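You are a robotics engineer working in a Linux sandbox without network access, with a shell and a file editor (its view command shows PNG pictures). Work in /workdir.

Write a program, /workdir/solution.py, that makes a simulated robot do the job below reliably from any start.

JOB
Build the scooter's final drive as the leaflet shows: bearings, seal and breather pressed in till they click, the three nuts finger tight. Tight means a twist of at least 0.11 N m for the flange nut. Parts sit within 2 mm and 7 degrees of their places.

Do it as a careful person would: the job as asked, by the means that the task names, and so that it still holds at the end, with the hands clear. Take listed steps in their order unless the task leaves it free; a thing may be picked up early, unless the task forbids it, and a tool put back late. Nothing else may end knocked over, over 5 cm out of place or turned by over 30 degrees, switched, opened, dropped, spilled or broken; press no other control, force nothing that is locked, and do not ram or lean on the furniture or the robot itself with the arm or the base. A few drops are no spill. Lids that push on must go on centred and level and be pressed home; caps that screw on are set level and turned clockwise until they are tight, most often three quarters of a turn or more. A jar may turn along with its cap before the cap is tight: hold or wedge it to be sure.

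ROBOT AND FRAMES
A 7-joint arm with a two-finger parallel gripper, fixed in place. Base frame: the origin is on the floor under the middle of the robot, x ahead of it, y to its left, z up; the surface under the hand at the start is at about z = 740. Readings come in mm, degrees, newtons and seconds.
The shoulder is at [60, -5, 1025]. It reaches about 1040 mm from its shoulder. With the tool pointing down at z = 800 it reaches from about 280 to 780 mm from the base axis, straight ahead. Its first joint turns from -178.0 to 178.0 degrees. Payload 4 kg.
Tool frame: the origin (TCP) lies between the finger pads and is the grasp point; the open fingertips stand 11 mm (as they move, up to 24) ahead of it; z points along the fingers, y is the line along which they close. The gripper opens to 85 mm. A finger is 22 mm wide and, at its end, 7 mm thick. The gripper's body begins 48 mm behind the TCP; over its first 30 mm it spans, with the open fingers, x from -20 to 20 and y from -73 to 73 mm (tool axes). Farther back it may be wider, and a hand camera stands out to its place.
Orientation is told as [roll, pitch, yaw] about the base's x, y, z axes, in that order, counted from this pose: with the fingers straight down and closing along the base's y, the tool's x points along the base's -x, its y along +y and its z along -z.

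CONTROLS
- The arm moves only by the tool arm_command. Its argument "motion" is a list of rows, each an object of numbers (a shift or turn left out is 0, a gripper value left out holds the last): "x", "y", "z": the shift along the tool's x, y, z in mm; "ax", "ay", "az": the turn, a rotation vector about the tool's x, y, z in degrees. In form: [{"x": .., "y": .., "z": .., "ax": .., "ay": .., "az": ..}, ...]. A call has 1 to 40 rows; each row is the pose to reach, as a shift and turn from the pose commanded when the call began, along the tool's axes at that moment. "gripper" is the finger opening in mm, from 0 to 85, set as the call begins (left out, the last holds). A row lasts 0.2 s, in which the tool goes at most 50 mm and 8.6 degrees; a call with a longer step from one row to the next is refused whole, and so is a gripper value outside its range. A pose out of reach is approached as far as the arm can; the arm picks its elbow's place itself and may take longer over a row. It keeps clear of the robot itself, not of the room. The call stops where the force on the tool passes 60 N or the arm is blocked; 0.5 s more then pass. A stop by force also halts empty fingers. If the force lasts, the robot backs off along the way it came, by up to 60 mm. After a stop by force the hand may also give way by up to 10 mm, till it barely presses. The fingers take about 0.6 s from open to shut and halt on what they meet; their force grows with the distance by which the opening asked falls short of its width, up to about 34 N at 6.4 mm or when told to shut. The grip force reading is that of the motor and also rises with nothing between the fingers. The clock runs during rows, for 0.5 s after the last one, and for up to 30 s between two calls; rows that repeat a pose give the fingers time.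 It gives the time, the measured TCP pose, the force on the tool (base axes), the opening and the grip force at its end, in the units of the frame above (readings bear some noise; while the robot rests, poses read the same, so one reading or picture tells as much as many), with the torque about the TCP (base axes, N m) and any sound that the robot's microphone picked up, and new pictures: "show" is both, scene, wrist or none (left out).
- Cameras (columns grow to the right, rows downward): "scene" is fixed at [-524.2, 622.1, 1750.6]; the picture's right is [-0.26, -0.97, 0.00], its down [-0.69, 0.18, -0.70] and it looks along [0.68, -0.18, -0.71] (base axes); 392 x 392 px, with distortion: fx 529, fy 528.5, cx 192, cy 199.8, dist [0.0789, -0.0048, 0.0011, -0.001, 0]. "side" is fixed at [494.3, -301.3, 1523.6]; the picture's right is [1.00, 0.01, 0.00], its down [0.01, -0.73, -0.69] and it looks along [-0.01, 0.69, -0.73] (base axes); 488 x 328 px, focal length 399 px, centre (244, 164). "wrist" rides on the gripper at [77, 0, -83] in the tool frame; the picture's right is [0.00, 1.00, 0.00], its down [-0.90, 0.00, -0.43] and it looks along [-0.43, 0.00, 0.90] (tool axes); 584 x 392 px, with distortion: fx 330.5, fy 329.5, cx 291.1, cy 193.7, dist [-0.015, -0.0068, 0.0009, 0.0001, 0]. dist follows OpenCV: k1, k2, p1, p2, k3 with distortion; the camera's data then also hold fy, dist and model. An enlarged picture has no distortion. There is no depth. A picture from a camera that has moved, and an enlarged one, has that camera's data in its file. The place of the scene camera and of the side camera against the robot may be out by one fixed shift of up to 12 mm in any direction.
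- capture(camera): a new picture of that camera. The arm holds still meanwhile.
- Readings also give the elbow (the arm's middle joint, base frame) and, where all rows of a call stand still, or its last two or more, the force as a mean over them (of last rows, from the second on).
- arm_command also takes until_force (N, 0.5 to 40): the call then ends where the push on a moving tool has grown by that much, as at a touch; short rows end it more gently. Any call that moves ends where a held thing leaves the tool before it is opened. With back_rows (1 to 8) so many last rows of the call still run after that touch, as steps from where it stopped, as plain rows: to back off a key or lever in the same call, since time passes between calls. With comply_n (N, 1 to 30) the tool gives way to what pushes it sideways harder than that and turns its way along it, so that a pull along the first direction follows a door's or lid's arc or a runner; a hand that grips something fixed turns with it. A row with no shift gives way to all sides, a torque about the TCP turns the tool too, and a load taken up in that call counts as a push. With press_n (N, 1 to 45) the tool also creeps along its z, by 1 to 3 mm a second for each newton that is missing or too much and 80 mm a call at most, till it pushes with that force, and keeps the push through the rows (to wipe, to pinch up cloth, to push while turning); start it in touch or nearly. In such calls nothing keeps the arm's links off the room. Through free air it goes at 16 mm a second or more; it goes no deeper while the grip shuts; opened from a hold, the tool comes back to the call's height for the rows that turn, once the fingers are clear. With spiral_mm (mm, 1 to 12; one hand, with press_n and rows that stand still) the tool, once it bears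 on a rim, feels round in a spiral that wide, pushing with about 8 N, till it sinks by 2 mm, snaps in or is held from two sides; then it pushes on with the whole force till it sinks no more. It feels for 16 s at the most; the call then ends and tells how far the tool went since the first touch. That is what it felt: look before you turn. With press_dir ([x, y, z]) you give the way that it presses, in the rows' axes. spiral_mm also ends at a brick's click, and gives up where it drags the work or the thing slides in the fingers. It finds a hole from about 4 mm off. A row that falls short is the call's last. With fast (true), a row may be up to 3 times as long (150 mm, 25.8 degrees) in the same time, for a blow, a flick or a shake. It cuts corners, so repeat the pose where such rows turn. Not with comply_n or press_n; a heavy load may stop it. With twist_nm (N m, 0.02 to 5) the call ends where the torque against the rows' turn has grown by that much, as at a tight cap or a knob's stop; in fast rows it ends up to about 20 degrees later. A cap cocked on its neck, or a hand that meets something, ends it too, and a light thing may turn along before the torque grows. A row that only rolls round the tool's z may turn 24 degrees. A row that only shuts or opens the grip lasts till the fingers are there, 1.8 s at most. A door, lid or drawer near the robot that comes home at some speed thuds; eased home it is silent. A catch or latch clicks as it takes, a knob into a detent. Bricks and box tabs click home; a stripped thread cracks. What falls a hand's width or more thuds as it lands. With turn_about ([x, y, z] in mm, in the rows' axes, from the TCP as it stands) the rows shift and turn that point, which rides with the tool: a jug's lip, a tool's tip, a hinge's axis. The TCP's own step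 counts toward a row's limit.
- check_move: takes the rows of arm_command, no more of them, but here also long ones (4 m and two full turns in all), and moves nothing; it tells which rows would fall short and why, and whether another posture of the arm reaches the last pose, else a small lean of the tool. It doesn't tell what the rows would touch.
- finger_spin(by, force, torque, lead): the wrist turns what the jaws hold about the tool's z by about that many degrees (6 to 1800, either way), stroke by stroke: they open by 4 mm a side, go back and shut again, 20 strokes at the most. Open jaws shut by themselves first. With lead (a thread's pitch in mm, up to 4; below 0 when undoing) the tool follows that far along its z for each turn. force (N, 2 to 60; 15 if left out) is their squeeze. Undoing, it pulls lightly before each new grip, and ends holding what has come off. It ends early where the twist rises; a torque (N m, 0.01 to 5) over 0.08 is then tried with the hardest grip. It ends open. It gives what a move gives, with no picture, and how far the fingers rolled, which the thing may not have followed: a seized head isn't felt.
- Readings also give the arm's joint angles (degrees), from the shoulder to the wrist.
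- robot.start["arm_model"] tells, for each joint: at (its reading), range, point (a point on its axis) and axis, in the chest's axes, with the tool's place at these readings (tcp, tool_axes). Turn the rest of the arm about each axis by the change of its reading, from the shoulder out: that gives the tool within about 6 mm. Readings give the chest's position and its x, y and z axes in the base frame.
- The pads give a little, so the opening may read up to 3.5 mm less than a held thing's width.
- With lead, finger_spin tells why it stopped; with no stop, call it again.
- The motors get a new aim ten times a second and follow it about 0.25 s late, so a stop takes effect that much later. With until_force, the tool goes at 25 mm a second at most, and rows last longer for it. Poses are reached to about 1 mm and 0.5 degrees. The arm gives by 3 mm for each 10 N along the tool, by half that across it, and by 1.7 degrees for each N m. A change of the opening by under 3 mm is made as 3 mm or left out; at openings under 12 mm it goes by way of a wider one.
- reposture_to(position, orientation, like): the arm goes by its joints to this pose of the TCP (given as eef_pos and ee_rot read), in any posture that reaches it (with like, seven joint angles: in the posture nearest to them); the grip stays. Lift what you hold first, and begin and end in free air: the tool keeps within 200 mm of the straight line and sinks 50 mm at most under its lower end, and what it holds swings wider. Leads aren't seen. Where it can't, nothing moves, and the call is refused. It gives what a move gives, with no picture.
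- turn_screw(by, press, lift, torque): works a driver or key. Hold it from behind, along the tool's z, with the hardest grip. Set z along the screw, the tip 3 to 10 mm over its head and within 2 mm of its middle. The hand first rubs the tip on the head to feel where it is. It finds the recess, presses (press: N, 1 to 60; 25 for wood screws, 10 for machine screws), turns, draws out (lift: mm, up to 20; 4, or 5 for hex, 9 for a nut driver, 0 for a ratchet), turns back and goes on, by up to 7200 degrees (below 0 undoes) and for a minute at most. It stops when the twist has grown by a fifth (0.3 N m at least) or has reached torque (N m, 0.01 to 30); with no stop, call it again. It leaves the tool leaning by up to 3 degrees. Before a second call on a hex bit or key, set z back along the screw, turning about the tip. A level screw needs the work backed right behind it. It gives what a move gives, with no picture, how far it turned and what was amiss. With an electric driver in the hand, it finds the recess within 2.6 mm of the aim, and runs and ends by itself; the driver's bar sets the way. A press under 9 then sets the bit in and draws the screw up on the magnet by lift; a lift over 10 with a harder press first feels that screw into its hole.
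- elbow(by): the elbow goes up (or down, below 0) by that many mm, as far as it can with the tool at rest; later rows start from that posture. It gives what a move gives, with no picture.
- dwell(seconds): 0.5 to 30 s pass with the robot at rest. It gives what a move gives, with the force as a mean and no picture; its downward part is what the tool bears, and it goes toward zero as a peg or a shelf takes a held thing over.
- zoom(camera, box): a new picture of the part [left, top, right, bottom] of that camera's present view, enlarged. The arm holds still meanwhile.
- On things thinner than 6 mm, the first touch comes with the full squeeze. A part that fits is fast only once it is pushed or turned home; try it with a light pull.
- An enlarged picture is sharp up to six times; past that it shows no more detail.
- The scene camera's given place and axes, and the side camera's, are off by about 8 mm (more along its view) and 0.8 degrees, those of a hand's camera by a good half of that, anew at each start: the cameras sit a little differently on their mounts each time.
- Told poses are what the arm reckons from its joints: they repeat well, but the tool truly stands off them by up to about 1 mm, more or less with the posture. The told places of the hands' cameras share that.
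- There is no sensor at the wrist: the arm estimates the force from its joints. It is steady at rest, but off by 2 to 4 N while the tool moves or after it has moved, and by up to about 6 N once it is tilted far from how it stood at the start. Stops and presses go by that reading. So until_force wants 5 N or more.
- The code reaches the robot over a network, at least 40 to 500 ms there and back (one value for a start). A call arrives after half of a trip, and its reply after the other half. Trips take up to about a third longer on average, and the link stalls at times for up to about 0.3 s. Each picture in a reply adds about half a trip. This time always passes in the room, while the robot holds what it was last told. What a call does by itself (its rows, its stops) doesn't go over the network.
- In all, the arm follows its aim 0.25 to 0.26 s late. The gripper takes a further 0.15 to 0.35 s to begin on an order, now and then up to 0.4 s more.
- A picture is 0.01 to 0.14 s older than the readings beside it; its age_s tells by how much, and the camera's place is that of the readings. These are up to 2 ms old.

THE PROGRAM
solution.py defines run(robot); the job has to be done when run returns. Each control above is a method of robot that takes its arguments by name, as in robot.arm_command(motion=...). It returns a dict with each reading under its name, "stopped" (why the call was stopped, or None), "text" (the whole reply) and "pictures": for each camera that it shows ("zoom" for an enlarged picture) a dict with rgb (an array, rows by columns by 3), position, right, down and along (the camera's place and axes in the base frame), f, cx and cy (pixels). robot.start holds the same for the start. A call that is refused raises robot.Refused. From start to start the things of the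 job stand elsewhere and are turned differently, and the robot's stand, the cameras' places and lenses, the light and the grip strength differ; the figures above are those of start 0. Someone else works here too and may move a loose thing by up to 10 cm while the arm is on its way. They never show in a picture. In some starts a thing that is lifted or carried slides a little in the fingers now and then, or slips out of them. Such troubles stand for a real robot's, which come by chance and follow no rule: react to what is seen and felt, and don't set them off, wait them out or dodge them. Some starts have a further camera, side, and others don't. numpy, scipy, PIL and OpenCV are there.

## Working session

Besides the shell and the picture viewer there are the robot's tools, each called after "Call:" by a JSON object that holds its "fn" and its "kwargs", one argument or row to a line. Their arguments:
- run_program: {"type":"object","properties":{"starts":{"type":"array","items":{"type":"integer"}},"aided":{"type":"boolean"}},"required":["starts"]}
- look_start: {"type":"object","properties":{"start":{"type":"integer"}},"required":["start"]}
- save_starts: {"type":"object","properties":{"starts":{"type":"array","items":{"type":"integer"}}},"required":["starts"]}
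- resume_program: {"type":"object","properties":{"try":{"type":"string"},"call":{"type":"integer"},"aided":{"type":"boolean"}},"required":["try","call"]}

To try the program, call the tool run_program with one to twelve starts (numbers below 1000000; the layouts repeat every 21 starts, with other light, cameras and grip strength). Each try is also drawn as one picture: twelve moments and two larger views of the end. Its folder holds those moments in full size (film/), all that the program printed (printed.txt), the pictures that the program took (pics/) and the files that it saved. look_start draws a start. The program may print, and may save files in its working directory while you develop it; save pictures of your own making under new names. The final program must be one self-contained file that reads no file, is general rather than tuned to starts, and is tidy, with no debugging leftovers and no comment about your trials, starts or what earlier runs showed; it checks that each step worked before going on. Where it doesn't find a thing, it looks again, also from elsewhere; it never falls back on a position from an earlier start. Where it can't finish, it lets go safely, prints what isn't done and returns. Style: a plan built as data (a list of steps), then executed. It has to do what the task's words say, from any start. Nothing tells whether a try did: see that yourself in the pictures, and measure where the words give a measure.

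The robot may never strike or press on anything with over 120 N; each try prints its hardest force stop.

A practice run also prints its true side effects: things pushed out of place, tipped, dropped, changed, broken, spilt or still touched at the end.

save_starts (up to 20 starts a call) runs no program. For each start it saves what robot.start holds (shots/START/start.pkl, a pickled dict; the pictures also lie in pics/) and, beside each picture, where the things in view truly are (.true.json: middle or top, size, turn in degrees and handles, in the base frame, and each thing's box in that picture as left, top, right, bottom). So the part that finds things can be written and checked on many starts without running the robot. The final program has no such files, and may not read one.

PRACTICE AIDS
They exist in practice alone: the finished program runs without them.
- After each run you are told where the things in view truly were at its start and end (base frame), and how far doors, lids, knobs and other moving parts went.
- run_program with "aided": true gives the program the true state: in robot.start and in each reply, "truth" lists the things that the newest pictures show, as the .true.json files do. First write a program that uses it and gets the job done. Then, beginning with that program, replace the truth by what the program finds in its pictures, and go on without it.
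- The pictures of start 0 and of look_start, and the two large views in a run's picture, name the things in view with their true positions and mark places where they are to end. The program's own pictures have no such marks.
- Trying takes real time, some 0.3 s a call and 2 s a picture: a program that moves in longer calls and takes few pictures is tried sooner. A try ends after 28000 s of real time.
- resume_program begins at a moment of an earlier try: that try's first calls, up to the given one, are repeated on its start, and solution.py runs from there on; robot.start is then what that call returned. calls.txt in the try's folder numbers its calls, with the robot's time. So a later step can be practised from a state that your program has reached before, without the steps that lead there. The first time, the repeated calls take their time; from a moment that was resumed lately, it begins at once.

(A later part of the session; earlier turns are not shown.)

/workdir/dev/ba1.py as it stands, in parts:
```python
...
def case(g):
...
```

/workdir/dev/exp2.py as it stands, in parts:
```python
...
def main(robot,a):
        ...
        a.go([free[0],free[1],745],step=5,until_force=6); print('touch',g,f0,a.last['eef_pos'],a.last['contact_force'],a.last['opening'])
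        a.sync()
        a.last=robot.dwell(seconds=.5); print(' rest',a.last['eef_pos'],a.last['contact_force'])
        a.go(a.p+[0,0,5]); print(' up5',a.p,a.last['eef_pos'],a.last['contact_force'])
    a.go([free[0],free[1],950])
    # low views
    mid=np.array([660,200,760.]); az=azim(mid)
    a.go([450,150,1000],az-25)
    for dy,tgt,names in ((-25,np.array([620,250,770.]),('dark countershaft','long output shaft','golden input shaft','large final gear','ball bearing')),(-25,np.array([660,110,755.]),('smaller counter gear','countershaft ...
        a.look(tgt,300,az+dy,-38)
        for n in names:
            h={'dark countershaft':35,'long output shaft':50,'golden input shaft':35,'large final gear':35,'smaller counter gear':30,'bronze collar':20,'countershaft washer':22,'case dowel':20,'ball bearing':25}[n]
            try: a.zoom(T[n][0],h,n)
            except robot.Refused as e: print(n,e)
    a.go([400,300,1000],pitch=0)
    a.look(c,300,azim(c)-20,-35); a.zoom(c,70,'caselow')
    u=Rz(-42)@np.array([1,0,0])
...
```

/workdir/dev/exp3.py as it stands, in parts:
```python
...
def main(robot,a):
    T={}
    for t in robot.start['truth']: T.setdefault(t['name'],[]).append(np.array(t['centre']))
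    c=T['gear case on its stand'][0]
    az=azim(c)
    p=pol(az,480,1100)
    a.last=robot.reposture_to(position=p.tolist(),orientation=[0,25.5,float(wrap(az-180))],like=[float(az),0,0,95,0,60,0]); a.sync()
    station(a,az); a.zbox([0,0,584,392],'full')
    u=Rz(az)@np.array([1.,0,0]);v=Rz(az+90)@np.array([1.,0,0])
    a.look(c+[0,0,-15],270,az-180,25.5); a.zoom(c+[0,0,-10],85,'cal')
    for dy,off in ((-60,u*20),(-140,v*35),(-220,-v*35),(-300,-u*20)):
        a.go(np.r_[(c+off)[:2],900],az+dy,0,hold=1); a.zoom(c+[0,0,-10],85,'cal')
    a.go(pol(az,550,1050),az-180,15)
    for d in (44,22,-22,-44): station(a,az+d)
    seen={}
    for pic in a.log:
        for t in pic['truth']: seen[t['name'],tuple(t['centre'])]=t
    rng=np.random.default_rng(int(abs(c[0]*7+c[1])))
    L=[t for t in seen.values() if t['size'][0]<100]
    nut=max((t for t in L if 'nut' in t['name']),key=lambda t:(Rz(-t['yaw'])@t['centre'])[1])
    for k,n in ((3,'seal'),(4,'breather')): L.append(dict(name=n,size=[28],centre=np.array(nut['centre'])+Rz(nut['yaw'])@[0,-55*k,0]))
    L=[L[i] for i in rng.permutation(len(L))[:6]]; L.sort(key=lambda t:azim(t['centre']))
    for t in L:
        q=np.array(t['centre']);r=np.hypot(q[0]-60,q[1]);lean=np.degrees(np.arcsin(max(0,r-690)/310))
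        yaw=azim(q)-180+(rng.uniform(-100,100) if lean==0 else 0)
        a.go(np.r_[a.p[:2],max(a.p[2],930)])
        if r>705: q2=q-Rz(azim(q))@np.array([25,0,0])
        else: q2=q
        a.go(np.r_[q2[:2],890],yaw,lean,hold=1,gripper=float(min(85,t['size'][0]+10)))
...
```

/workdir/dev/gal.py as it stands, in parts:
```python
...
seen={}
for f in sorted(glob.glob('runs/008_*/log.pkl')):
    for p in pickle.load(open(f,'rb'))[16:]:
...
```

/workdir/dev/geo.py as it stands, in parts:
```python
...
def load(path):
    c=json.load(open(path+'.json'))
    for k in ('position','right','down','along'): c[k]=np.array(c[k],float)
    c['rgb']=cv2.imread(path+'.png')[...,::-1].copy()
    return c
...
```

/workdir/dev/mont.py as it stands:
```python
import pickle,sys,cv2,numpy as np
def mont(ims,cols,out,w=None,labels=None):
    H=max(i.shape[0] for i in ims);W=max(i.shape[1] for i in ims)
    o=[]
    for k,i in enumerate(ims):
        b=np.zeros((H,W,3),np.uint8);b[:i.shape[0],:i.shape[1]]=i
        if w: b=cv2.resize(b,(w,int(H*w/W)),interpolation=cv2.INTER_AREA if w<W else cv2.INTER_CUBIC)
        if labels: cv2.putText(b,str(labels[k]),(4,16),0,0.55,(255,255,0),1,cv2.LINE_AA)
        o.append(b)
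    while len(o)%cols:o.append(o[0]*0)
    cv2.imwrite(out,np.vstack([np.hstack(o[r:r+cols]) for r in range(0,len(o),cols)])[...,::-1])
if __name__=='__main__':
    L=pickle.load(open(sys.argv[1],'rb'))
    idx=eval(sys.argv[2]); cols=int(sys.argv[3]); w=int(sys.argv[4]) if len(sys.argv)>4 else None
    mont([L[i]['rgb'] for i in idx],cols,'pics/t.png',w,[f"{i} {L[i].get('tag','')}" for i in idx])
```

View /workdir/pics/t.png

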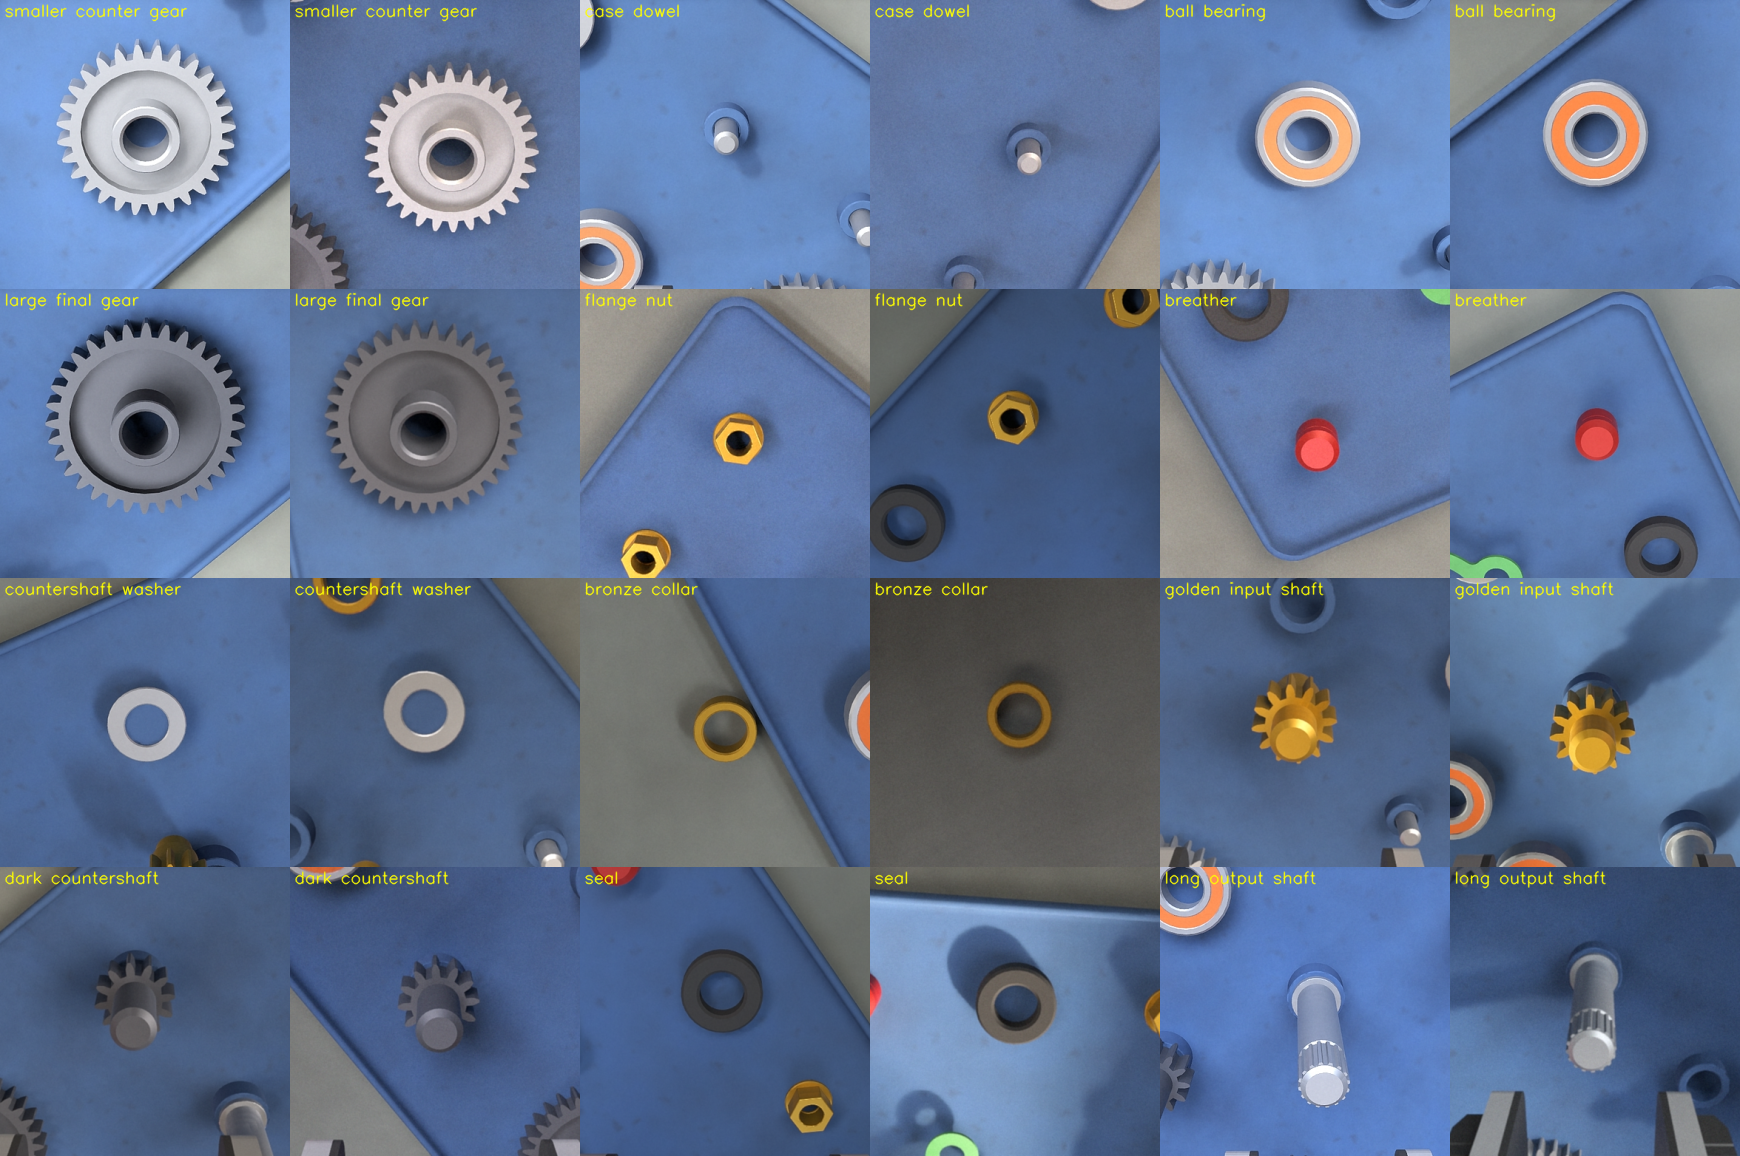

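```bash
cd /workdir; python3 - <<'E'
import pickle,numpy as np
for s in (0,3,7,15,20):
    st=pickle.load(open(f'shots/{s}/start.pkl','rb'))
    print(s,st['chest position'],st['eef_pos'],st['ee_rot'],list(st['pictures']))
print(st.keys()); print(st['arm_model']); print(st['chest axes'])
p=st['pictures']['wrist'];print({k:v for k,v in p.items() if k!='rgb'})
E
cat > dev/vision.py <<'E'
import cv2
import numpy as np
from numpy.linalg import inv, norm
from scipy.spatial.transform import Rotation

# ---------------------------------------------------------------- poses (4 x 4, mm, degrees)

UP = np.array([0.0, 0.0, 1.0])
FINGERS_DOWN = np.diag([-1.0, 1.0, -1.0, 1.0])


def pose_of(position=(0, 0, 0), yaw=0.0, pitch=0.0, roll=0.0):
    pose = np.eye(4)
    pose[:3, :3] = Rotation.from_euler("xyz", [roll, pitch, yaw], degrees=True).as_matrix()
    pose[:3, 3] = position
    return pose


def hand_pose(position, yaw, pitch=0.0, roll=0.0):
    return pose_of(position, yaw, pitch, roll) @ FINGERS_DOWN


def hand_angles(pose):
    """Yaw, pitch and roll of the hand."""
    return Rotation.from_matrix((pose @ FINGERS_DOWN)[:3, :3]).as_euler("xyz", degrees=True)[::-1]


def apply(pose, points):
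    return np.asarray(points, float) @ pose[:3, :3].T + pose[:3, 3]


def shifted(pose, shift):
    return pose_of(shift) @ pose


def nudged(pose, step):
    """The pose shifted by step[:3] and turned about its own origin by step[3:], in outer axes."""
    out = shifted(pose, step[:3])
    out[:3, :3] = Rotation.from_rotvec(step[3:], degrees=True).as_matrix() @ pose[:3, :3]
    return out


def yaw_of(pose):
    return np.degrees(np.arctan2(pose[1, 0], pose[0, 0]))


def tilt_of(pose):
    return np.degrees(np.arccos(np.clip(pose[2, 2], -1, 1)))


def wrap(angle, period=360.0):
    return (angle + period / 2) % period - period / 2


def heading(angle):
    angle = np.radians(angle)
    return np.stack([np.cos(angle), np.sin(angle), 0 * angle], -1)


def unit(vectors):
    return vectors / np.maximum(norm(vectors, axis=-1, keepdims=True), 1e-9)


# ---------------------------------------------------------------- what the parts look like
# An edge is a row (point, tangent); a solid is an upright tube (x, y, inner r, outer r, foot, top).

def loop(corners, z, spacing=2.0):
    """Edge points along a closed polygon at height z."""
    corners = np.asarray(corners, float)[:, :2]
    sides = np.roll(corners, -1, 0) - corners
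    ends = np.cumsum(norm(sides, axis=1))
    count = max(20, int(ends[-1] / spacing))
    way = (np.arange(count) + 0.5) * ends[-1] / count
    side = np.searchsorted(ends, way)
    along = unit(sides[side])
    points = corners[side] + sides[side] - along * (ends[side] - way)[:, None]
    return np.column_stack([points, np.full(count, z), along, np.zeros(count)])


def ring(radius, z, centre=(0, 0)):
    return loop(radius * heading(np.arange(0, 360, 2.0))[:, :2] + centre, z)


def teeth(count, z):
    """The outline of a module 2 gear with a tooth on its x axis."""
    flank = [(-2.5, 1.9), (-1.0, 1.72), (0.0, 1.42), (1.0, 1.0), (2.0, 0.45)]
    if count < 20:
        flank = [(-2.5, 1.3), (-1.0, 1.5), (0.0, 1.42), (1.0, 1.05), (2.0, 0.4)]
    profile = [(r, -w) for r, w in flank] + flank[::-1]
    return loop([(count + r) * heading(360 * k / count + np.degrees(w / (count + r)))
                 for k in range(count) for r, w in profile], z, 1.3)


SHAFT_X = {"input": -42.0, "counter": -2.0, "output": 42.0}
STUDS = [(-74.0, 0.0), (64.0, 41.0), (64.0, -41.0)]
DOWEL_HOLES = [(-24.0, 37.0), (10.0, -43.0)]
NIPPLE = (-36.0, 0.0)
LOBES = np.array([(-42.0, 28.0), (-2.0, 40.5), (42.0, 44.0)])
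NORMALS = heading(np.arange(0, 360, 2.0))[:, :2]
SUPPORT = NORMALS[:, :1] * LOBES[:, 0] + LOBES[:, 1]


def housing(inset, z, spacing=2.5):
    """The outline shared by case, gasket and cover, drawn in by inset."""
    lobe = LOBES[SUPPORT.argmax(1)]
    return loop(NORMALS * (lobe[:, 1:] - inset) + lobe[:, :1] * (1, 0), z, spacing)


def depth_in_housing(edges):
    return (SUPPORT.max(1) - edges[:, :2] @ NORMALS.T).min(1)


def flange(z, insets, stud_lug, dowel_lug):
    """Housing outlines with the five lugs on them."""
    lugs = [(c, stud_lug) for c in STUDS] + [(c, dowel_lug) for c in DOWEL_HOLES]
    band = np.vstack([housing(inset, z) for inset in insets])
    free = np.all([norm(band[:, :2] - c, axis=1) > r for c, r in lugs], 0)
    bows = np.vstack([ring(r, z, c) for c, r in lugs])
    return np.vstack([band[free], bows[depth_in_housing(bows) < insets[0]]])


def tubes(*sections, at=((0, 0),)):
    return [(*centre, *section) for centre in at for section in sections]


def blocked(points, eye, solids):
    """Which points are hidden from an eye above by upright solids."""
    if not len(solids):
        return np.zeros(len(points), bool)
    slope = ((eye - points) / (eye[2] - points[:, 2:]))[:, None, :2]
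    low = np.maximum(solids[:, 4] - points[:, 2:], 0.5)
    high = solids[:, 5] - points[:, 2:]
    start = points[:, None, :2] - solids[:, :2]
    nearest = -(start * slope).sum(2) / np.maximum((slope * slope).sum(2), 1e-9)
    first, last, least = (norm(start + slope * rise[..., None], axis=2)
                          for rise in (low, high, np.clip(nearest, low, high)))
    return ((high > low) & (least < solids[:, 3] - 0.05)
            & (np.maximum(first, last) > solids[:, 2] + 0.05)).any(1)


class Shape:
    """Sharp edges, solids, smooth barrels (solids seen by their outline) and a patch of colour.

    period is the turn after which the shape looks the same again, 0 for a round one."""

    def __init__(self, edges, solids, colour, patch, barrels=(), period=0.0):
        self.edges = np.vstack(edges)
        self.barrels = np.array(barrels, float).reshape(-1, 6)
        self.solids = np.vstack([np.array(solids, float).reshape(-1, 6), self.barrels])
        self.colour, self.patch, self.period = colour, patch[:, :3], period
        self.height = self.solids[:, 5].max()
        self.radius = (norm(self.solids[:, :2], axis=1) + self.solids[:, 3]).max()

    def solids_at(self, pose):
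        out = self.solids.copy()
        middle = apply(pose, np.column_stack([out[:, :2], out[:, 4:].mean(1)]))
        out[:, 4:] += (middle[:, 2] - out[:, 4:].mean(1))[:, None]
        out[:, :2] = middle[:, :2]
        return out

    def outline(self, pose, eye):
        """Points and tangents of the edges that face the eye."""
        eye = apply(inv(pose), eye)
        edges = [self.edges]
        for x, y, _, radius, foot, top in self.barrels:
            sight = eye[:2] - (x, y)
            if norm(sight) > 2.5 * radius:
                z = np.arange(foot + 1, top - 0.5, 2.0)
                for sign in (1, -1):
                    angle = np.degrees(np.arctan2(sight[1], sight[0])
                                       + sign * np.arccos(radius / norm(sight)))
                    points = radius * heading(angle) + (x, y, 0) + np.outer(z, UP)
                    edges.append(np.hstack([points, np.tile(UP, (len(z), 1))]))
        edges = np.vstack(edges)
        edges = edges[~blocked(edges[:, :3], eye, self.solids)]
        return apply(pose, edges[:, :3]), edges[:, 3:] @ pose[:3, :3].T


def gear(count, hub, colour):
    return Shape([teeth(count, 10), ring(count - 6, 10), ring(11.4, hub - 0.3), ring(8.65, hub),
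                  ring(7.65, hub - 1)],
                 tubes((count - 6, count - 2.5, 0, 10), (count - 2.5, count + 2, 0, 0.1),
                       (7.65, count - 2.5, 0, 7), (7.65, 11.4, 0, hub - 1)),
                 colour, ring(count - 4.3, 10), period=360 / count)


def lugs(stud, dowel):
    return tubes(stud, at=STUDS) + tubes(dowel, at=DOWEL_HOLES)


def slab(inset, foot, top):
    return [(x, 0, 0, np.interp(x, *LOBES.T) - inset, foot, top) for x in np.linspace(-42, 42, 9)]


SEATS = [(x, 0.0) for x in SHAFT_X.values()]
SHAPES = {
    "case": Shape(
        [flange(28, (0, 6), 10, 8.5), loop([(-100, -65), (100, -65), (100, 65), (-100, 65)], 11.2, 6)]
        + [ring(r, 23.1, c) for c in SEATS for r in (17.65, 19.9)]
        + [ring(4.25, 28, c) for c in DOWEL_HOLES] + [ring(3, 86, c) for c in STUDS],
        tubes((0, 3, 11, 28), at=housing(3, 0, 5)[:, :2]) + tubes((17.65, 19.9, 11, 23.1), at=SEATS)
        + lugs((0, 10, 11, 28), (4.25, 8.5, 11, 28)) + slab(0, 11, 16),
        "steel", housing(3, 28), barrels=tubes((0, 4, 28, 85), at=STUDS), period=360),
    "bearing": Shape(
        [ring(17.5, 10.3), ring(17.5, 0.7), ring(14.6, 10.8), ring(10.3, 10.8), ring(7.7, 10.4)],
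        tubes((7.7, 17.5, 0, 10.3), (8.5, 16.5, 0, 11)), "orange", ring(12.5, 10.6)),
    "countershaft": Shape(
        [teeth(12, 24.5), ring(5.35, 50.5), ring(7.35, 48.5)],
        tubes((0, 7.35, 0, 12), (0, 10, 12, 24.5), (0, 5.35, 48.5, 50.5)), "dark", ring(3, 50.5),
        barrels=tubes((0, 7.35, 24.5, 48.5)), period=30),
    "output shaft": Shape(
        [ring(9.5, 13), ring(5.6, 80.5), ring(7.35, 78.5), ring(7.35, 13)],
        tubes((0, 7.35, 0, 10.5), (0, 9.5, 10.5, 13), (0, 5.6, 78.5, 80.5)), "steel", ring(3, 80.5),
        barrels=tubes((0, 7.35, 13, 78.5))),
    "input shaft": Shape(
        [teeth(12, 35), ring(5.35, 50), ring(7.35, 48)],
        tubes((0, 7.35, 0, 10), (0, 9.25, 10, 22), (0, 10, 22, 35), (0, 5.35, 48, 50)),
        "gold", ring(3, 50), barrels=tubes((0, 7.35, 35, 48)), period=30),
    "large gear": gear(32, 20, "dark"),
    "small gear": gear(28, 16, "steel"),
    "collar": Shape(
        [ring(11, 8.8), ring(11, 0.2), ring(8.5, 9), ring(7.7, 8.2), ring(7.7, 0.8)],
        tubes((7.7, 11, 0, 8.2), (8.5, 10.8, 0, 9)), "gold", ring(9.7, 9)),
    "washer": Shape(
        [ring(14, 2), ring(7.7, 2)], tubes((7.7, 14, 0, 2)), "steel", ring(11, 2)),
    "dowel": Shape(
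        [ring(2.7, 22), ring(4, 20.7)], tubes((0, 2.7, 0, 22)), "steel", ring(1.3, 22),
        barrels=tubes((0, 4, 1, 20.7))),
    "gasket": Shape(
        [flange(1.5, (0, 6), 10, 8.5)] + [ring(4.8, 1.5, c) for c in STUDS + DOWEL_HOLES],
        tubes((0, 3, 0, 1.5), at=housing(3, 0, 5)[:, :2]) + lugs((4.8, 10, 0, 1.5), (4.8, 8.5, 0, 1.5)),
        "green", housing(3, 1.5), period=360),
    "cover": Shape(
        [flange(42.5, (2,), 9.5, 0), ring(9.5, 60), ring(11, 58.5), ring(17.8, 45.6, SEATS[2]),
         ring(15.05, 45.8, SEATS[2]), ring(7.85, 42.3, SEATS[2]), ring(3.8, 50.3, NIPPLE)]
        + [ring(4.7, 42.5, c) for c in STUDS],
        slab(2, 0, 42.5) + slab(0, 0, 12) + lugs((4.7, 9.5, 0, 42.5), (4.5, 8.5, 0, 12))
        + tubes((0, 11, 42.5, 58.5), (0, 9.5, 42.5, 60)) + tubes((0, 3.8, 42.5, 50.3), at=[NIPPLE])
        + tubes((14.3, 17.8, 42.5, 45.6), at=SEATS[2:]),
        "steel", housing(9, 42.5), period=360),
    "nut": Shape(
        [loop(8.05 * heading(np.arange(0, 360, 60)), 12, 1.2), ring(4.4, 12), ring(9, 1.5)],
        tubes((4.4, 7.2, 0, 12), (4.4, 9, 0, 1.5)), "gold", ring(5.8, 12), period=60),
    "seal": Shape(
        [ring(14, 6.5), ring(14, 0.5), ring(8.7, 7), ring(7.6, 5.9), ring(7.6, 1)],
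        tubes((7.6, 14, 0, 5.9), (8.7, 13.5, 0, 7)), "dark", ring(11.2, 7)),
    "breather": Shape(
        [ring(5.5, 15), ring(7.5, 13), ring(7.5, 0.3)], tubes((0, 5.5, 0, 15)), "red", ring(3, 15),
        barrels=tubes((0, 7.5, 0, 13))),
}

# ---------------------------------------------------------------- the hand and its camera

MOUNT = np.array([[0, -0.9026, -0.4305, 77], [1, 0, 0, 0], [0, -0.4305, 0.9026, -84], [0, 0, 0, 1]])


def tip_reach(opening):
    """How far the fingertips stand ahead of the TCP."""
    return float(np.interp(opening, [0, 20, 30, 40, 60, 85], [24, 24, 23.6, 22.6, 18.6, 11]))


def finger_boxes(opening):
    """Boxes round the pad, its backing and the links of the finger on the tool's +y side."""
    inner, tip = opening / 2, tip_reach(opening)
    return np.array([[(-11, inner, tip - 38), (11, inner + 7.5, tip)],
                     [(-11, inner + 7, tip - 45), (11, inner + 15, tip - 8)],
                     [(-19, min(inner + 2, 12), -78), (19, min(inner + 40, 73), tip - 40)]], float)


def edge_field(image, blur):
    """Doubled-angle edge direction at each pixel; its length goes to 1 on a clear edge."""
    smooth = cv2.GaussianBlur(image, (0, 0), blur)
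    gx, gy = (cv2.Sobel(smooth, -1, *order, scale=0.125) for order in ((1, 0), (0, 1)))
    xx, yy, xy = (gx * gx).sum(2), (gy * gy).sum(2), (gx * gy).sum(2)
    floor = max(4 * float(np.median(xx + yy)), (2.5 / blur) ** 2)
    return np.dstack([xx - yy, 2 * xy]) / (xx + yy + floor)[..., None]


def doubled(tangents):
    """What edge_field reads on an edge with these image tangents."""
    x, y = unit(tangents).T
    return np.stack([y * y - x * x, -2 * x * y], 1)


def sample(image, pixels):
    pixels = np.asarray(pixels, np.float32)
    return cv2.remap(image, pixels[..., 0], pixels[..., 1], cv2.INTER_LINEAR)


class View:
    """An undistorted picture of the hand camera, with the poses at which it was taken."""

    def __init__(self, picture, opening, correction):
        axes = np.column_stack([picture[key] for key in ("right", "down", "along")])
        self.told = pose_of(picture["position"])
        self.told[:3, :3] = Rotation.from_matrix(axes).as_matrix()
        self.hand = self.told @ inv(MOUNT)
        self.camera = self.told @ correction
        self.focal, self.centre = picture["f"], np.array([picture["cx"], picture["cy"]])
        self.image = np.asarray(picture["rgb"], np.float32)
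        self.smooth = cv2.GaussianBlur(self.image, (0, 0), 0.9)
        self.fingers = [box * (1, side, 1) for box in finger_boxes(opening) for side in (1, -1)]
        self.solids = np.zeros((0, 6))
        self.fields = {}

    @property
    def eye(self):
        return self.camera[:3, 3]

    def project(self, points):
        local = (points - self.eye) @ self.camera[:3, :3]
        return local[..., :2] / np.maximum(local[..., 2:], 1) * self.focal + self.centre

    def scale(self, point):
        """Pixels per mm at a point."""
        return self.focal / max((point - self.eye) @ self.camera[:3, 2], 1)

    def field(self, blur):
        blur = max(0.8, round(blur * 2) / 2)
        if blur not in self.fields:
            self.fields[blur] = edge_field(self.image, blur)
        return self.fields[blur]

    def shows(self, points):
        """Which points are in the picture, and behind neither the fingers nor the known solids."""
        pixels = self.project(points)
        clear = ((pixels > 3) & (pixels < np.array(self.image.shape[1::-1]) - 4)).all(1)
        to_hand = inv(self.hand)
        local = apply(to_hand, points)
        sight = apply(to_hand, self.eye) - local + 1e-9
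        for box in self.fingers:
            crossings = (box[:, None] - local) / sight
            enter, leave = crossings.min(0).max(1), crossings.max(0).min(1)
            clear &= (enter > leave) | (leave < 0)
        return clear & ~blocked(points, self.eye, self.solids)

    def outline(self, shape, pose):
        points, tangents = shape.outline(pose, self.eye)
        shown = self.shows(points)
        return points[shown], tangents[shown]

    def match(self, shape, pose, shifts=np.zeros((1, 3)), blur=0.3, most=1000):
        """How well the shape's edges lie on the picture's, from 0 to 1, for each shift of it."""
        points, tangents = self.outline(shape, pose)
        if len(points) < 12:
            return np.zeros(len(shifts))
        every = len(points) // most + 1
        points, tangents = points[::every], tangents[::every]
        wanted = doubled(self.project(points + 0.1 * tangents) - self.project(points))
        field = self.field(blur * self.scale(pose[:3, 3]))
        return (sample(field, self.project(points + shifts[:, None])) * wanted).sum(2).mean(1)

    def edge_gaps(self, shape, pose, reach):
        """Outline points, their normals across the line of sight, and the way to the nearest edge."""
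        points, tangents = self.outline(shape, pose)
        if len(points) < 12:
            return np.zeros((0, 3)), np.zeros((0, 3)), np.zeros(0)
        normals = unit(np.cross(tangents, points - self.eye))
        step = 0.5 / self.scale(points.mean(0))
        reach = max(reach, 4 * step)
        ways = np.arange(-reach - 2 * step, reach + 2.5 * step, step)
        across = points[:, None] + normals[:, None] * ways[:, None]
        profile = sum(sample(self.smooth, self.project(across + tangents[:, None] * step * k))
                      for k in (-2, 0, 2)) / 3
        slope, ways = norm(profile[:, 2:] - profile[:, :-2], axis=2), ways[2:-2]
        before, here, after = slope[:, :-2], slope[:, 1:-1], slope[:, 2:]
        worth = np.minimum(here, 14) * np.exp(-(ways / reach) ** 2) * (here >= before) * (here > after)
        best = np.arange(len(points)), worth.argmax(1)
        bend = np.minimum(before[best] - 2 * here[best] + after[best], -1e-6)
        gaps = ways[best[1]] + step * 0.5 * (before[best] - after[best]) / bend
        found = worth[best] > 1.5
        return points[found], normals[found], gaps[found]


def scan(view, shape, pose, reach, turn=0.0, axes=np.eye(3)[:2]):
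    """The best match of the shape within reach (mm, along two axes) and turn (degrees) of a pose."""
    step = max(0.5, reach / 24)
    ticks = np.arange(-round(reach / step), round(reach / step) + 1) * step
    shifts = np.stack(np.meshgrid(ticks, ticks), -1).reshape(-1, 2) @ axes
    turn, notch = min(turn, shape.period / 2), np.degrees(1.3 * step / shape.radius)
    best = (-1.0, pose)
    for angle in np.linspace(-turn, turn, 2 * int(np.ceil(turn / notch)) + 1):
        turned = pose @ pose_of(yaw=angle)
        scores = view.match(shape, turned, shifts, 0.6 * step, 250)
        if scores.max() > best[0]:
            best = scores.max(), shifted(turned, shifts[scores.argmax()])
    return best[1]


def leverage(points, normals, pivot):
    """How far each point goes along its normal for a shift and a turn (degrees) about the pivot."""
    return np.hstack([normals, np.radians(np.cross(points - pivot, normals))])


def robust_step(rows, gaps, reach, drift, spread):
    """The step that closes the gaps, outliers aside, while drift + step stays within spread."""
    hold = (0.6 / np.maximum(spread, 1e-4)) ** 2
    step = np.zeros(len(spread))
    for _ in range(8):
        weights = 1 / (1 + ((gaps - rows @ step) / max(reach / 4, 0.1)) ** 2)
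        step = np.linalg.solve(rows.T @ (rows * weights[:, None]) + np.diag(hold),
                               rows.T @ (weights * gaps) - hold * drift)
    return step


def fit(views, shape, pose, spread, axes=np.eye(3), reaches=(1.2, 0.8, 0.5, 0.4)):
    """Draw the shape onto the pictures' edges; spread is how far each of six ways may give."""
    frame, drift = np.kron(np.eye(2), axes), np.zeros(6)
    for reach in reaches:
        points, normals, gaps = (np.concatenate(parts) for parts in
                                 zip(*(view.edge_gaps(shape, pose, reach) for view in views)))
        step = robust_step(leverage(points, normals, pose[:3, 3]) @ frame, gaps, reach, drift,
                           np.array(spread, float))
        pose, drift = nudged(pose, frame @ step), drift + step
    return pose


def calibrate(views, pose):
    """The camera's true pose on its mount, and the case's pose, from several views of the case."""
    shape, correction, drift = SHAPES["case"], np.eye(4), np.zeros(12)
    spread = np.array([20, 20, 0.05, 0, 0, 10, 5, 5, 5, 1, 1, 1], float)
    seen = [fit([view], shape, scan(view, shape, pose, 16, 2), (9, 9, 9, 1, 1, 5), reaches=(3, 2, 1, 0.6))
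            for view in views]
    for reach in (None, None, 0.8, 0.5, 0.4):
        rows, gaps = [], []
        for view, alone in zip(views, seen):
            if reach is None:
                view.camera = view.told
                points, normals, gap = view.edge_gaps(shape, alone, 0.6)
                on_edge = points + normals * gap[:, None]
                carry = view.told @ correction @ inv(view.told)
                points, normals = apply(pose @ inv(alone), points), normals @ carry[:3, :3].T
                gap = ((apply(carry, on_edge) - points) * normals).sum(1)
            view.camera = view.told @ correction
            if reach is not None:
                points, normals, gap = view.edge_gaps(shape, pose, reach)
            rows.append(np.hstack([leverage(points, normals, pose[:3, 3]),
                                   -leverage(points, normals, view.eye) @ np.kron(np.eye(2), view.told[:3, :3])]))
            gaps.append(gap)
        step = robust_step(np.vstack(rows), np.concatenate(gaps), reach or 6, drift, spread)
        pose, correction, drift = nudged(pose, step[:6]), nudged(correction, step[6:]), drift + step
    for view in views:
        view.camera = view.told @ correction
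    return correction, pose
E
cat > dev/tools.py <<'E'
import sys,pickle,glob,time;sys.path.insert(0,'/workdir/dev')
import numpy as np,cv2
from mont import mont
np.set_printoptions(precision=2,suppress=True,linewidth=170)
KIND={'gear case on its stand':'case','dark countershaft':'countershaft','long output shaft':'output shaft','golden input shaft':'input shaft','large final gear':'large gear','smaller counter gear':'small gear','bronze collar':'collar','countershaft washer':'washer','case dowel':'dowel','green case gasket':'gasket','gear case cover':'cover','ball bearing':'bearing','flange nut':'nut','oil seal':'seal','red breather cap':'breather','seal':'seal','breather':'breather'}
def overlay(v,items,scale=1,crop=None,r=10):
    im=cv2.resize(v.image.astype(np.uint8),None,fx=scale,fy=scale,interpolation=cv2.INTER_CUBIC)
    allp=[]
    for shape,pose in items:
        P=(v.project(v.outline(shape,pose)[0])+.5)*scale-.5;allp.append(P)
        for u,w in P: cv2.circle(im,(int(round(u*16)),int(round(w*16))),r,(255,0,255),-1,cv2.LINE_AA,4)
    if crop and len(allp[0]):
        P=allp[0];c=(P.min(0)+P.max(0))/2;h=(P.max(0)-P.min(0)).max()/2*1.15+8
        M=np.array([[crop/2/h,0,crop/2-c[0]*crop/2/h],[0,crop/2/h,crop/2-c[1]*crop/2/h]])
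        im=cv2.warpAffine(v.image.astype(np.uint8),M,(crop,crop),flags=cv2.INTER_CUBIC)
        for P in allp:
            for u,w in ((P+.5)/scale-.5)@M[:,:2].T+M[:,2]: cv2.circle(im,(int(round(u*16)),int(round(w*16))),r,(255,0,255),-1,cv2.LINE_AA,4)
    return im
E
cat > dev/t1.py <<'E'
from tools import *
from vision import *
C={}
for f in sorted(glob.glob('runs/008_*/log.pkl')):
    L=pickle.load(open(f,'rb'))
    t=[t for t in L[3]['truth'] if 'gear case on' in t['name']][0]
    V=[View(p,p['opening'],np.eye(4)) for p in L[3:8]]
    t0=time.time()
    cor,pose=calibrate(V,pose_of([*np.array(t['centre'][:2])+[4,-3],740],t['yaw']+1))
    print(f[5:16],cor[:3,3],Rotation.from_matrix(cor[:3,:3]).as_rotvec(degrees=True),pose[:3,3]-[*t['centre'][:2],740],round(wrap(yaw_of(pose)-t['yaw']),2),np.array([v.match(SHAPES['case'],pose)[0] for v in V]),np.array([np.median(abs(v.edge_gaps(SHAPES['case'],pose,.6)[2])) for v in V]),round(time.time()-t0,1))
    C[f]=cor,pose
pickle.dump(C,open('dev/cals.pkl','wb'))
E
python3 dev/t1.py
```

```text
0 [-0.1, -0.1, 1024.8] [421.7, 183.4, 1073.3] [0.0, 0.0, 0.0] ['scene', 'wrist', 'side']
3 [-0.0, -0.0, 1024.8] [305.6, 343.0, 1063.3] [-0.1, 0.1, 0.0] ['scene', 'wrist', 'side']
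7 [0.1, -0.1, 1024.6] [426.5, -195.5, 1062.0] [0.0, 0.0, -0.1] ['scene', 'wrist', 'side']
15 [0.0, 0.1, 1024.9] [458.6, -23.8, 1056.3] [-0.1, 0.0, 0.0] ['scene', 'wrist', 'side']
20 [0.1, 0.1, 1024.9] [451.8, -58.2, 1100.7] [0.0, 0.0, 0.0] ['scene', 'wrist', 'side']
dict_keys(['stopped', 'text', 'time_s', 'eef_pos', 'ee_rot', 'contact_force', 'torque', 'opening', 'gripper_force', 'joint angles', 'elbow', 'chest position', 'chest axes', 'pictures', 'arm_model'])
{'at': [20.1, 12.31, 36.93, 84.51, -7.36, 85.67, -163.22], 'range': [[-175.0, 175.0], [-126.0, 126.0], [-175.0, 175.0], [2.0, 145.0], [-175.0, 175.0], [-117.0, 117.0], [-175.0, 175.0]], 'point': [[60.0, 0.0, -128.4], [61.8, -5.0, 0.0], [106.2, 4.4, 205.5], [150.0, 25.9, 410.3], [350.8, -28.0, 393.6], [452.0, -58.3, 385.5], [451.9, -58.1, 218.1]], 'axis': [[0.0, 0.0, 1.0], [-0.3437, 0.9391, 0.0], [-0.2002, -0.0733, -0.977], [0.2765, 0.9524, -0.1281], [-0.9548, 0.2875, 0.0761], [0.2883, 0.9576, -0.0004], [0.0007, 0.0002, 1.0]], 'slides': [False, False, False, False, False, False, False], 'tcp': [451.8, -58.1, 76.0], 'tool_axes': [[-1.0, -0.0004, 0.0007], [-0.0004, 1.0, -0.0002], [-0.0007, -0.0002, -1.0]]}
[[1.0, 0.0, 0.0], [0.0, 1.0, 0.0], [0.0, 0.0, 1.0]]
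{'position': array([ 375.3,  -58.6, 1185.2]), 'right': array([-3.e-04,  1.e+00,  6.e-04]), 'down': array([0.9028, 0.    , 0.43  ]), 'along': array([ 4.300e-01,  7.000e-04, -9.028e-01]), 'f': 330.5, 'cx': 291.1, 'cy': 193.7, 'fy': 329.5, 'dist': array([-0.015 , -0.0068,  0.0009,  0.0001,  0.    ]), 'model': 'radial', 'age_s': 0.034}
008_start12 [ 0.22 -0.19  5.85] [-0.56 -0.03 -0.  ] [0.74 0.18 0.05] -0.04 [0.83 0.89 0.86 0.9  0.87] [0.26 0.19 0.19 0.17 0.15] 3.4
008_start14 [-4.31 -4.62 -0.11] [-0.44 -0.15  0.26] [-0.46 -0.37  0.04] -0.54 [0.89 0.86 0.86 0.85 0.86] [0.16 0.13 0.16 0.12 0.14] 3.5
008_start17 [-0.66 -1.99 -4.1 ] [-0.39  0.14 -0.05] [-0.74  0.82  0.04] 0.58 [0.85 0.88 0.91 0.88 0.92] [0.34 0.1  0.11 0.15 0.13] 3.3
008_start18 [ 4.16 -2.33  2.42] [-1.12 -0.05 -0.2 ] [ 0.56 -0.36  0.04] 0.36 [0.87 0.9  0.88 0.9  0.9 ] [0.25 0.13 0.26 0.16 0.14] 3.3
008_start19 [-3.11  0.02  3.71] [-0.61  0.53  0.23] [0.6  0.89 0.02] -0.58 [0.9  0.85 0.86 0.87 0.85] [0.16 0.15 0.15 0.15 0.17] 3.2
008_start2/ [-0.18 -1.96  3.33] [-0.35  0.14  0.16] [-0.48  0.83  0.06] 0.24 [0.85 0.9  0.9  0.89 0.89] [0.3  0.13 0.17 0.13 0.14] 3.1
008_start3/ [2.18 3.98 3.05] [-0.42 -0.48 -0.01] [-0.86 -1.17  0.  ] 0.32 [0.9  0.9  0.91 0.89 0.88] [0.12 0.13 0.12 0.11 0.17] 3.2
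008_start4/ [-2.55 -2.78 -0.09] [-0.34  0.12 -0.02] [ 0.58 -0.07  0.04] -0.24 [0.86 0.88 0.87 0.88 0.88] [0.19 0.15 0.14 0.14 0.19] 3.1
008_start5/ [-5.98 -8.66  2.86] [-0.38  0.33  0.29] [ 0.52 -0.14  0.03] 0.21 [0.84 0.87 0.9  0.88 0.87] [0.27 0.16 0.15 0.12 0.16] 3.1
008_start6/ [-0.34 -3.91 -6.28] [-0.13  0.1  -0.14] [1.43 0.14 0.03] -0.43 [0.84 0.87 0.87 0.87 0.87] [0.22 0.18 0.17 0.13 0.18] 3.3
008_start7/ [-0.39  0.44  0.16] [-0.27  0.02  0.54] [ 0.31 -0.43  0.02] 0.16 [0.87 0.86 0.87 0.86 0.86] [0.2  0.26 0.18 0.15 0.22] 3.0
008_start8/ [ 2.06  3.58 -2.79] [-0.01 -0.25 -0.1 ] [ 1.18 -0.09  0.01] 0.32 [0.74 0.81 0.83 0.84 0.81] [0.46 0.2  0.2  0.18 0.23] 3.0
```

```bash
cd /workdir; sed -i 's/spread = np.array(\[20, 20, 0.05, 0, 0, 10/spread = np.array([20, 20, 1.0, 0, 0, 10/' dev/vision.py; python3 dev/t1.py; python3 - <<'E'
import pickle
L=pickle.load(open('/workdir/runs/008_start8/log.pkl','rb'))
for p in L[3:6]: print({k:v for k,v in p.items() if k not in('rgb','truth')})
E
```

```text
008_start12 [0.21 1.5  4.61] [-0.26 -0.03 -0.01] [0.72 0.14 1.35] -0.06 [0.87 0.89 0.86 0.9  0.88] [0.15 0.14 0.14 0.12 0.16] 3.4
008_start14 [-4.4  -4.2  -0.57] [-0.38 -0.13  0.23] [-0.47 -0.4   0.53] -0.5 [0.9  0.86 0.86 0.85 0.86] [0.12 0.14 0.16 0.12 0.13] 3.5
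008_start17 [-0.71 -1.05 -5.27] [-0.29  0.15 -0.03] [-0.77  0.81  1.3 ] 0.58 [0.9  0.89 0.91 0.88 0.92] [0.11 0.11 0.1  0.16 0.13] 3.3
008_start18 [ 4.19 -0.92  1.16] [-0.88 -0.05 -0.35] [ 0.52 -0.43  1.41] 0.52 [0.89 0.9  0.89 0.9  0.89] [0.14 0.15 0.17 0.13 0.15] 3.3
008_start19 [-3.08  0.53  3.23] [-0.53  0.53  0.24] [0.58 0.86 0.55] -0.57 [0.9  0.85 0.86 0.87 0.85] [0.14 0.16 0.17 0.14 0.17] 3.3
008_start2/ [-0.25 -0.21  1.86] [-0.07  0.16  0.08] [-0.52  0.79  1.6 ] 0.35 [0.92 0.9  0.91 0.9  0.9 ] [0.1  0.11 0.12 0.1  0.13] 3.3
008_start3/ [2.18 4.   3.03] [-0.41 -0.48 -0.01] [-0.86 -1.17  0.02] 0.32 [0.9  0.9  0.91 0.89 0.88] [0.12 0.13 0.12 0.11 0.16] 3.3
008_start4/ [-2.62 -2.1  -0.83] [-0.24  0.14 -0.04] [ 0.53 -0.1   0.83] -0.22 [0.88 0.88 0.87 0.88 0.89] [0.14 0.14 0.14 0.13 0.18] 3.3
008_start5/ [-6.1  -7.31  1.39] [-0.21  0.36  0.28] [ 0.51 -0.17  1.58] 0.24 [0.91 0.88 0.9  0.88 0.87] [0.09 0.14 0.1  0.13 0.17] 3.2
008_start6/ [-0.33 -3.06 -7.05] [ 0.    0.1  -0.15] [1.42 0.1  0.81] -0.41 [0.85 0.87 0.87 0.87 0.87] [0.18 0.17 0.16 0.13 0.17] 3.2
008_start7/ [-0.48  1.21 -0.55] [-0.16  0.04  0.55] [ 0.28 -0.45  0.81] 0.18 [0.88 0.86 0.87 0.86 0.86] [0.16 0.25 0.17 0.17 0.2 ] 3.2
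008_start8/ [ 2.07  3.9  -3.36] [ 0.01 -0.25 -0.14] [ 1.16 -0.09  0.63] 0.35 [0.77 0.81 0.82 0.84 0.81] [0.42 0.21 0.2  0.18 0.23] 3.2
{'position': array([ 453.9,  353.7, 1039.7]), 'right': array([ 0.6707, -0.7418,  0.0013]), 'down': array([-0.7418, -0.6707, -0.0013]), 'along': array([ 1.9e-03, -1.0e-04, -1.0e+00]), 'f': 607.8, 'cx': 290.3, 'cy': 196.4, 'age_s': 0.024, 'eef': [429.4, 330.5, 930.7], 'rot': [0.0, 25.6, -137.8], 'tag': 'cal', 'box': [135, 88, 449, 299], 'joints': [40.0, 18.4, -1.9, 114.7, 1.3, 21.3, -0.6], 'opening': 85.3, 'cmd': (array([429.81907653, 330.49654181, 929.93836325]), np.float64(-138.21376808687876), np.float64(25.5))}
{'position': array([396.2, 390.8, 985. ]), 'right': array([0.3113, 0.9504, 0.003 ]), 'down': array([ 0.857 , -0.282 ,  0.4313]), 'along': array([ 0.4108, -0.1317, -0.9022]), 'f': 496.9, 'cx': 334.7, 'cy': 266.3, 'age_s': 0.042, 'eef': [470.0, 366.8, 900.9], 'rot': [0.2, -0.1, -18.1], 'tag': 'cal', 'box': [73, 20, 454, 276], 'joints': [23.0, 44.5, -35.7, 76.0, 26.3, 67.4, 101.2], 'opening': 85.3, 'cmd': (array([469.9127229 , 366.32706629, 900.        ]), np.float64(-18.21376808687876), np.float64(0.0))}
{'position': array([442.3, 455.9, 985. ]), 'right': array([ 0.9903, -0.1389, -0.0013]), 'down': array([-0.125 , -0.8945,  0.4292]), 'along': array([-0.0608, -0.4249, -0.9032]), 'f': 529.3, 'cx': 229.1, 'cy': 196.4, 'age_s': 0.036, 'eef': [431.7, 379.6, 900.5], 'rot': [-0.1, 0.1, -98.0], 'tag': 'cal', 'box': [150, 73, 509, 314], 'joints': [36.1, 38.5, -16.2, 80.8, 11.2, 62.2, 27.9], 'opening': 85.3, 'cmd': (array([431.677634  , 379.09726507, 900.        ]), np.float64(-98.21376808687876), np.float64(0.0))}
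```

```bash
cd /workdir; cat > dev/t2.py <<'E'
from tools import *
from vision import *
C=pickle.load(open('dev/cals.pkl','rb'))
G={}
for f in sorted(glob.glob('runs/008_*/log.pkl')):
    L=pickle.load(open(f,'rb'));cor,case=C[f];dz=case[2,3]-740
    for p in L[16:]:
        k=KIND[p['tag']];S=SHAPES[k];v=View(p,p['opening'],cor)
        T=[t for t in p['truth'] if KIND[t['name']]==k]
        if T:
            t=min(T,key=lambda t:norm(v.project(np.array(t['centre']))-[292,196]));c=[*t['centre'][:2],t['foot_top_z'][0]+dz]
        else:
            d=v.camera[:3,:3]@[(292-p['cx'])/p['f'],(196-p['cy'])/p['f'],1];c=v.eye+d*(750-v.eye[2])/d[2];c[2]=744+dz
        t0=time.time()
        pose=scan(v,S,pose_of(np.array(c)+[3,-4,0]),12,180);pose=fit([v],S,pose,(3,3,.01,0,0,10))
        pz=fit([v],S,pose,(3,3,5,0,0,10))
        G.setdefault(k,[]).append((overlay(v,[(S,pose)],crop=290,r=8),v.match(S,pose)[0],pose[:3,3]-c,pz[2,3]-pose[2,3],np.median(abs(v.edge_gaps(S,pose,.6)[2])),time.time()-t0))
ims=[];lab=[]
for k,g in G.items():
    print(k,'q',np.array([x[1] for x in g]),'\n   err',np.array([norm(x[2]) for x in g]),'\n   dz',np.array([x[3] for x in g]),'res %.2f t %.1f'%(np.mean([x[4] for x in g]),np.mean([x[5] for x in g])))
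    g.sort(key=lambda x:x[1])
    for x in (g[0],g[-1]): ims.append(x[0]);lab.append('%s %.2f'%(k,x[1]))
mont(ims,6,'pics/t.png',None,lab)
E
python3 dev/t2.py
```

```text
small gear q [0.9  0.89 0.9  0.83 0.88] 
   err [1.27 1.19 0.53 0.37 0.54] 
   dz [-0.25 -0.05 -0.34  0.11  0.17] res 0.07 t 0.5
dowel q [0.85 0.86 0.89 0.86 0.88 0.87 0.82 0.82 0.85 0.79] 
   err [1.12 0.86 0.24 0.46 1.58 0.21 0.65 0.56 0.5  0.41] 
   dz [0.35 0.58 0.39 0.43 0.32 0.4  0.49 0.57 1.13 0.59] res 0.07 t 0.0
bearing q [0.97 0.98 0.91 0.96 0.97 0.98 0.97 0.96 0.94 0.98 0.97 0.97 0.97 0.97 0.95 0.96 0.97 0.96 0.96] 
   err [1.15 0.88 0.79 0.72 0.86 1.07 0.41 0.73 0.42 0.89 0.83 0.82 0.32 0.7  0.53 1.1  0.25 0.42 0.68] 
   dz [-1.   -0.67 -0.82 -0.3  -1.32 -1.3  -1.17 -1.13 -1.36 -1.34 -1.26 -1.03 -0.85 -1.23 -1.06 -0.95 -1.18 -1.48 -1.34] res 0.09 t 0.1
large gear q [0.86 0.85 0.85 0.79 0.86 0.83 0.81] 
   err [1.07 0.81 0.41 0.63 1.32 0.1  0.69] 
   dz [-0.64 -0.6  -0.34 -0.48 -0.2  -0.61 -0.31] res 0.07 t 0.6
nut q [0.94 0.93 0.94] 
   err [0.45 1.27 0.55] 
   dz [-1.82 -2.48 -1.36] res 0.08 t 0.2
breather q [0.96 0.98 0.94 0.9  0.89] 
   err [5.28 0.92 5.51 2.77 4.49] 
   dz [-0.85 -0.39 -1.   -0.6   0.08] res 0.05 t 0.0
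washer q [0.99 0.99 0.99 0.99 0.99 0.98] 
   err [0.23 1.34 1.74 0.82 0.98 0.94] 
   dz [-1.83 -1.68 -1.74 -1.49 -1.99 -2.12] res 0.12 t 0.0
collar q [0.94 0.92] 
   err [0.56 0.27] 
   dz [-1.54 -2.64] res 0.18 t 0.1
input shaft q [0.82 0.83 0.8  0.78] 
   err [0.66 1.17 0.57 0.83] 
   dz [0.84 1.27 0.83 1.  ] res 0.06 t 0.3
countershaft q [0.75 0.82 0.74 0.82 0.78 0.69] 
   err [0.61 0.35 0.4  1.11 0.34 0.53] 
   dz [0.3  0.37 0.77 0.37 0.48 0.46] res 0.05 t 0.3
seal q [0.89 0.89 0.81] 
   err [6.7  2.49 3.84] 
   dz [1.08 0.32 0.87] res 0.08 t 0.1
output shaft q [0.79 0.68] 
   err [0.59 0.91] 
   dz [0.97 0.48] res 0.10 t 0.1
```

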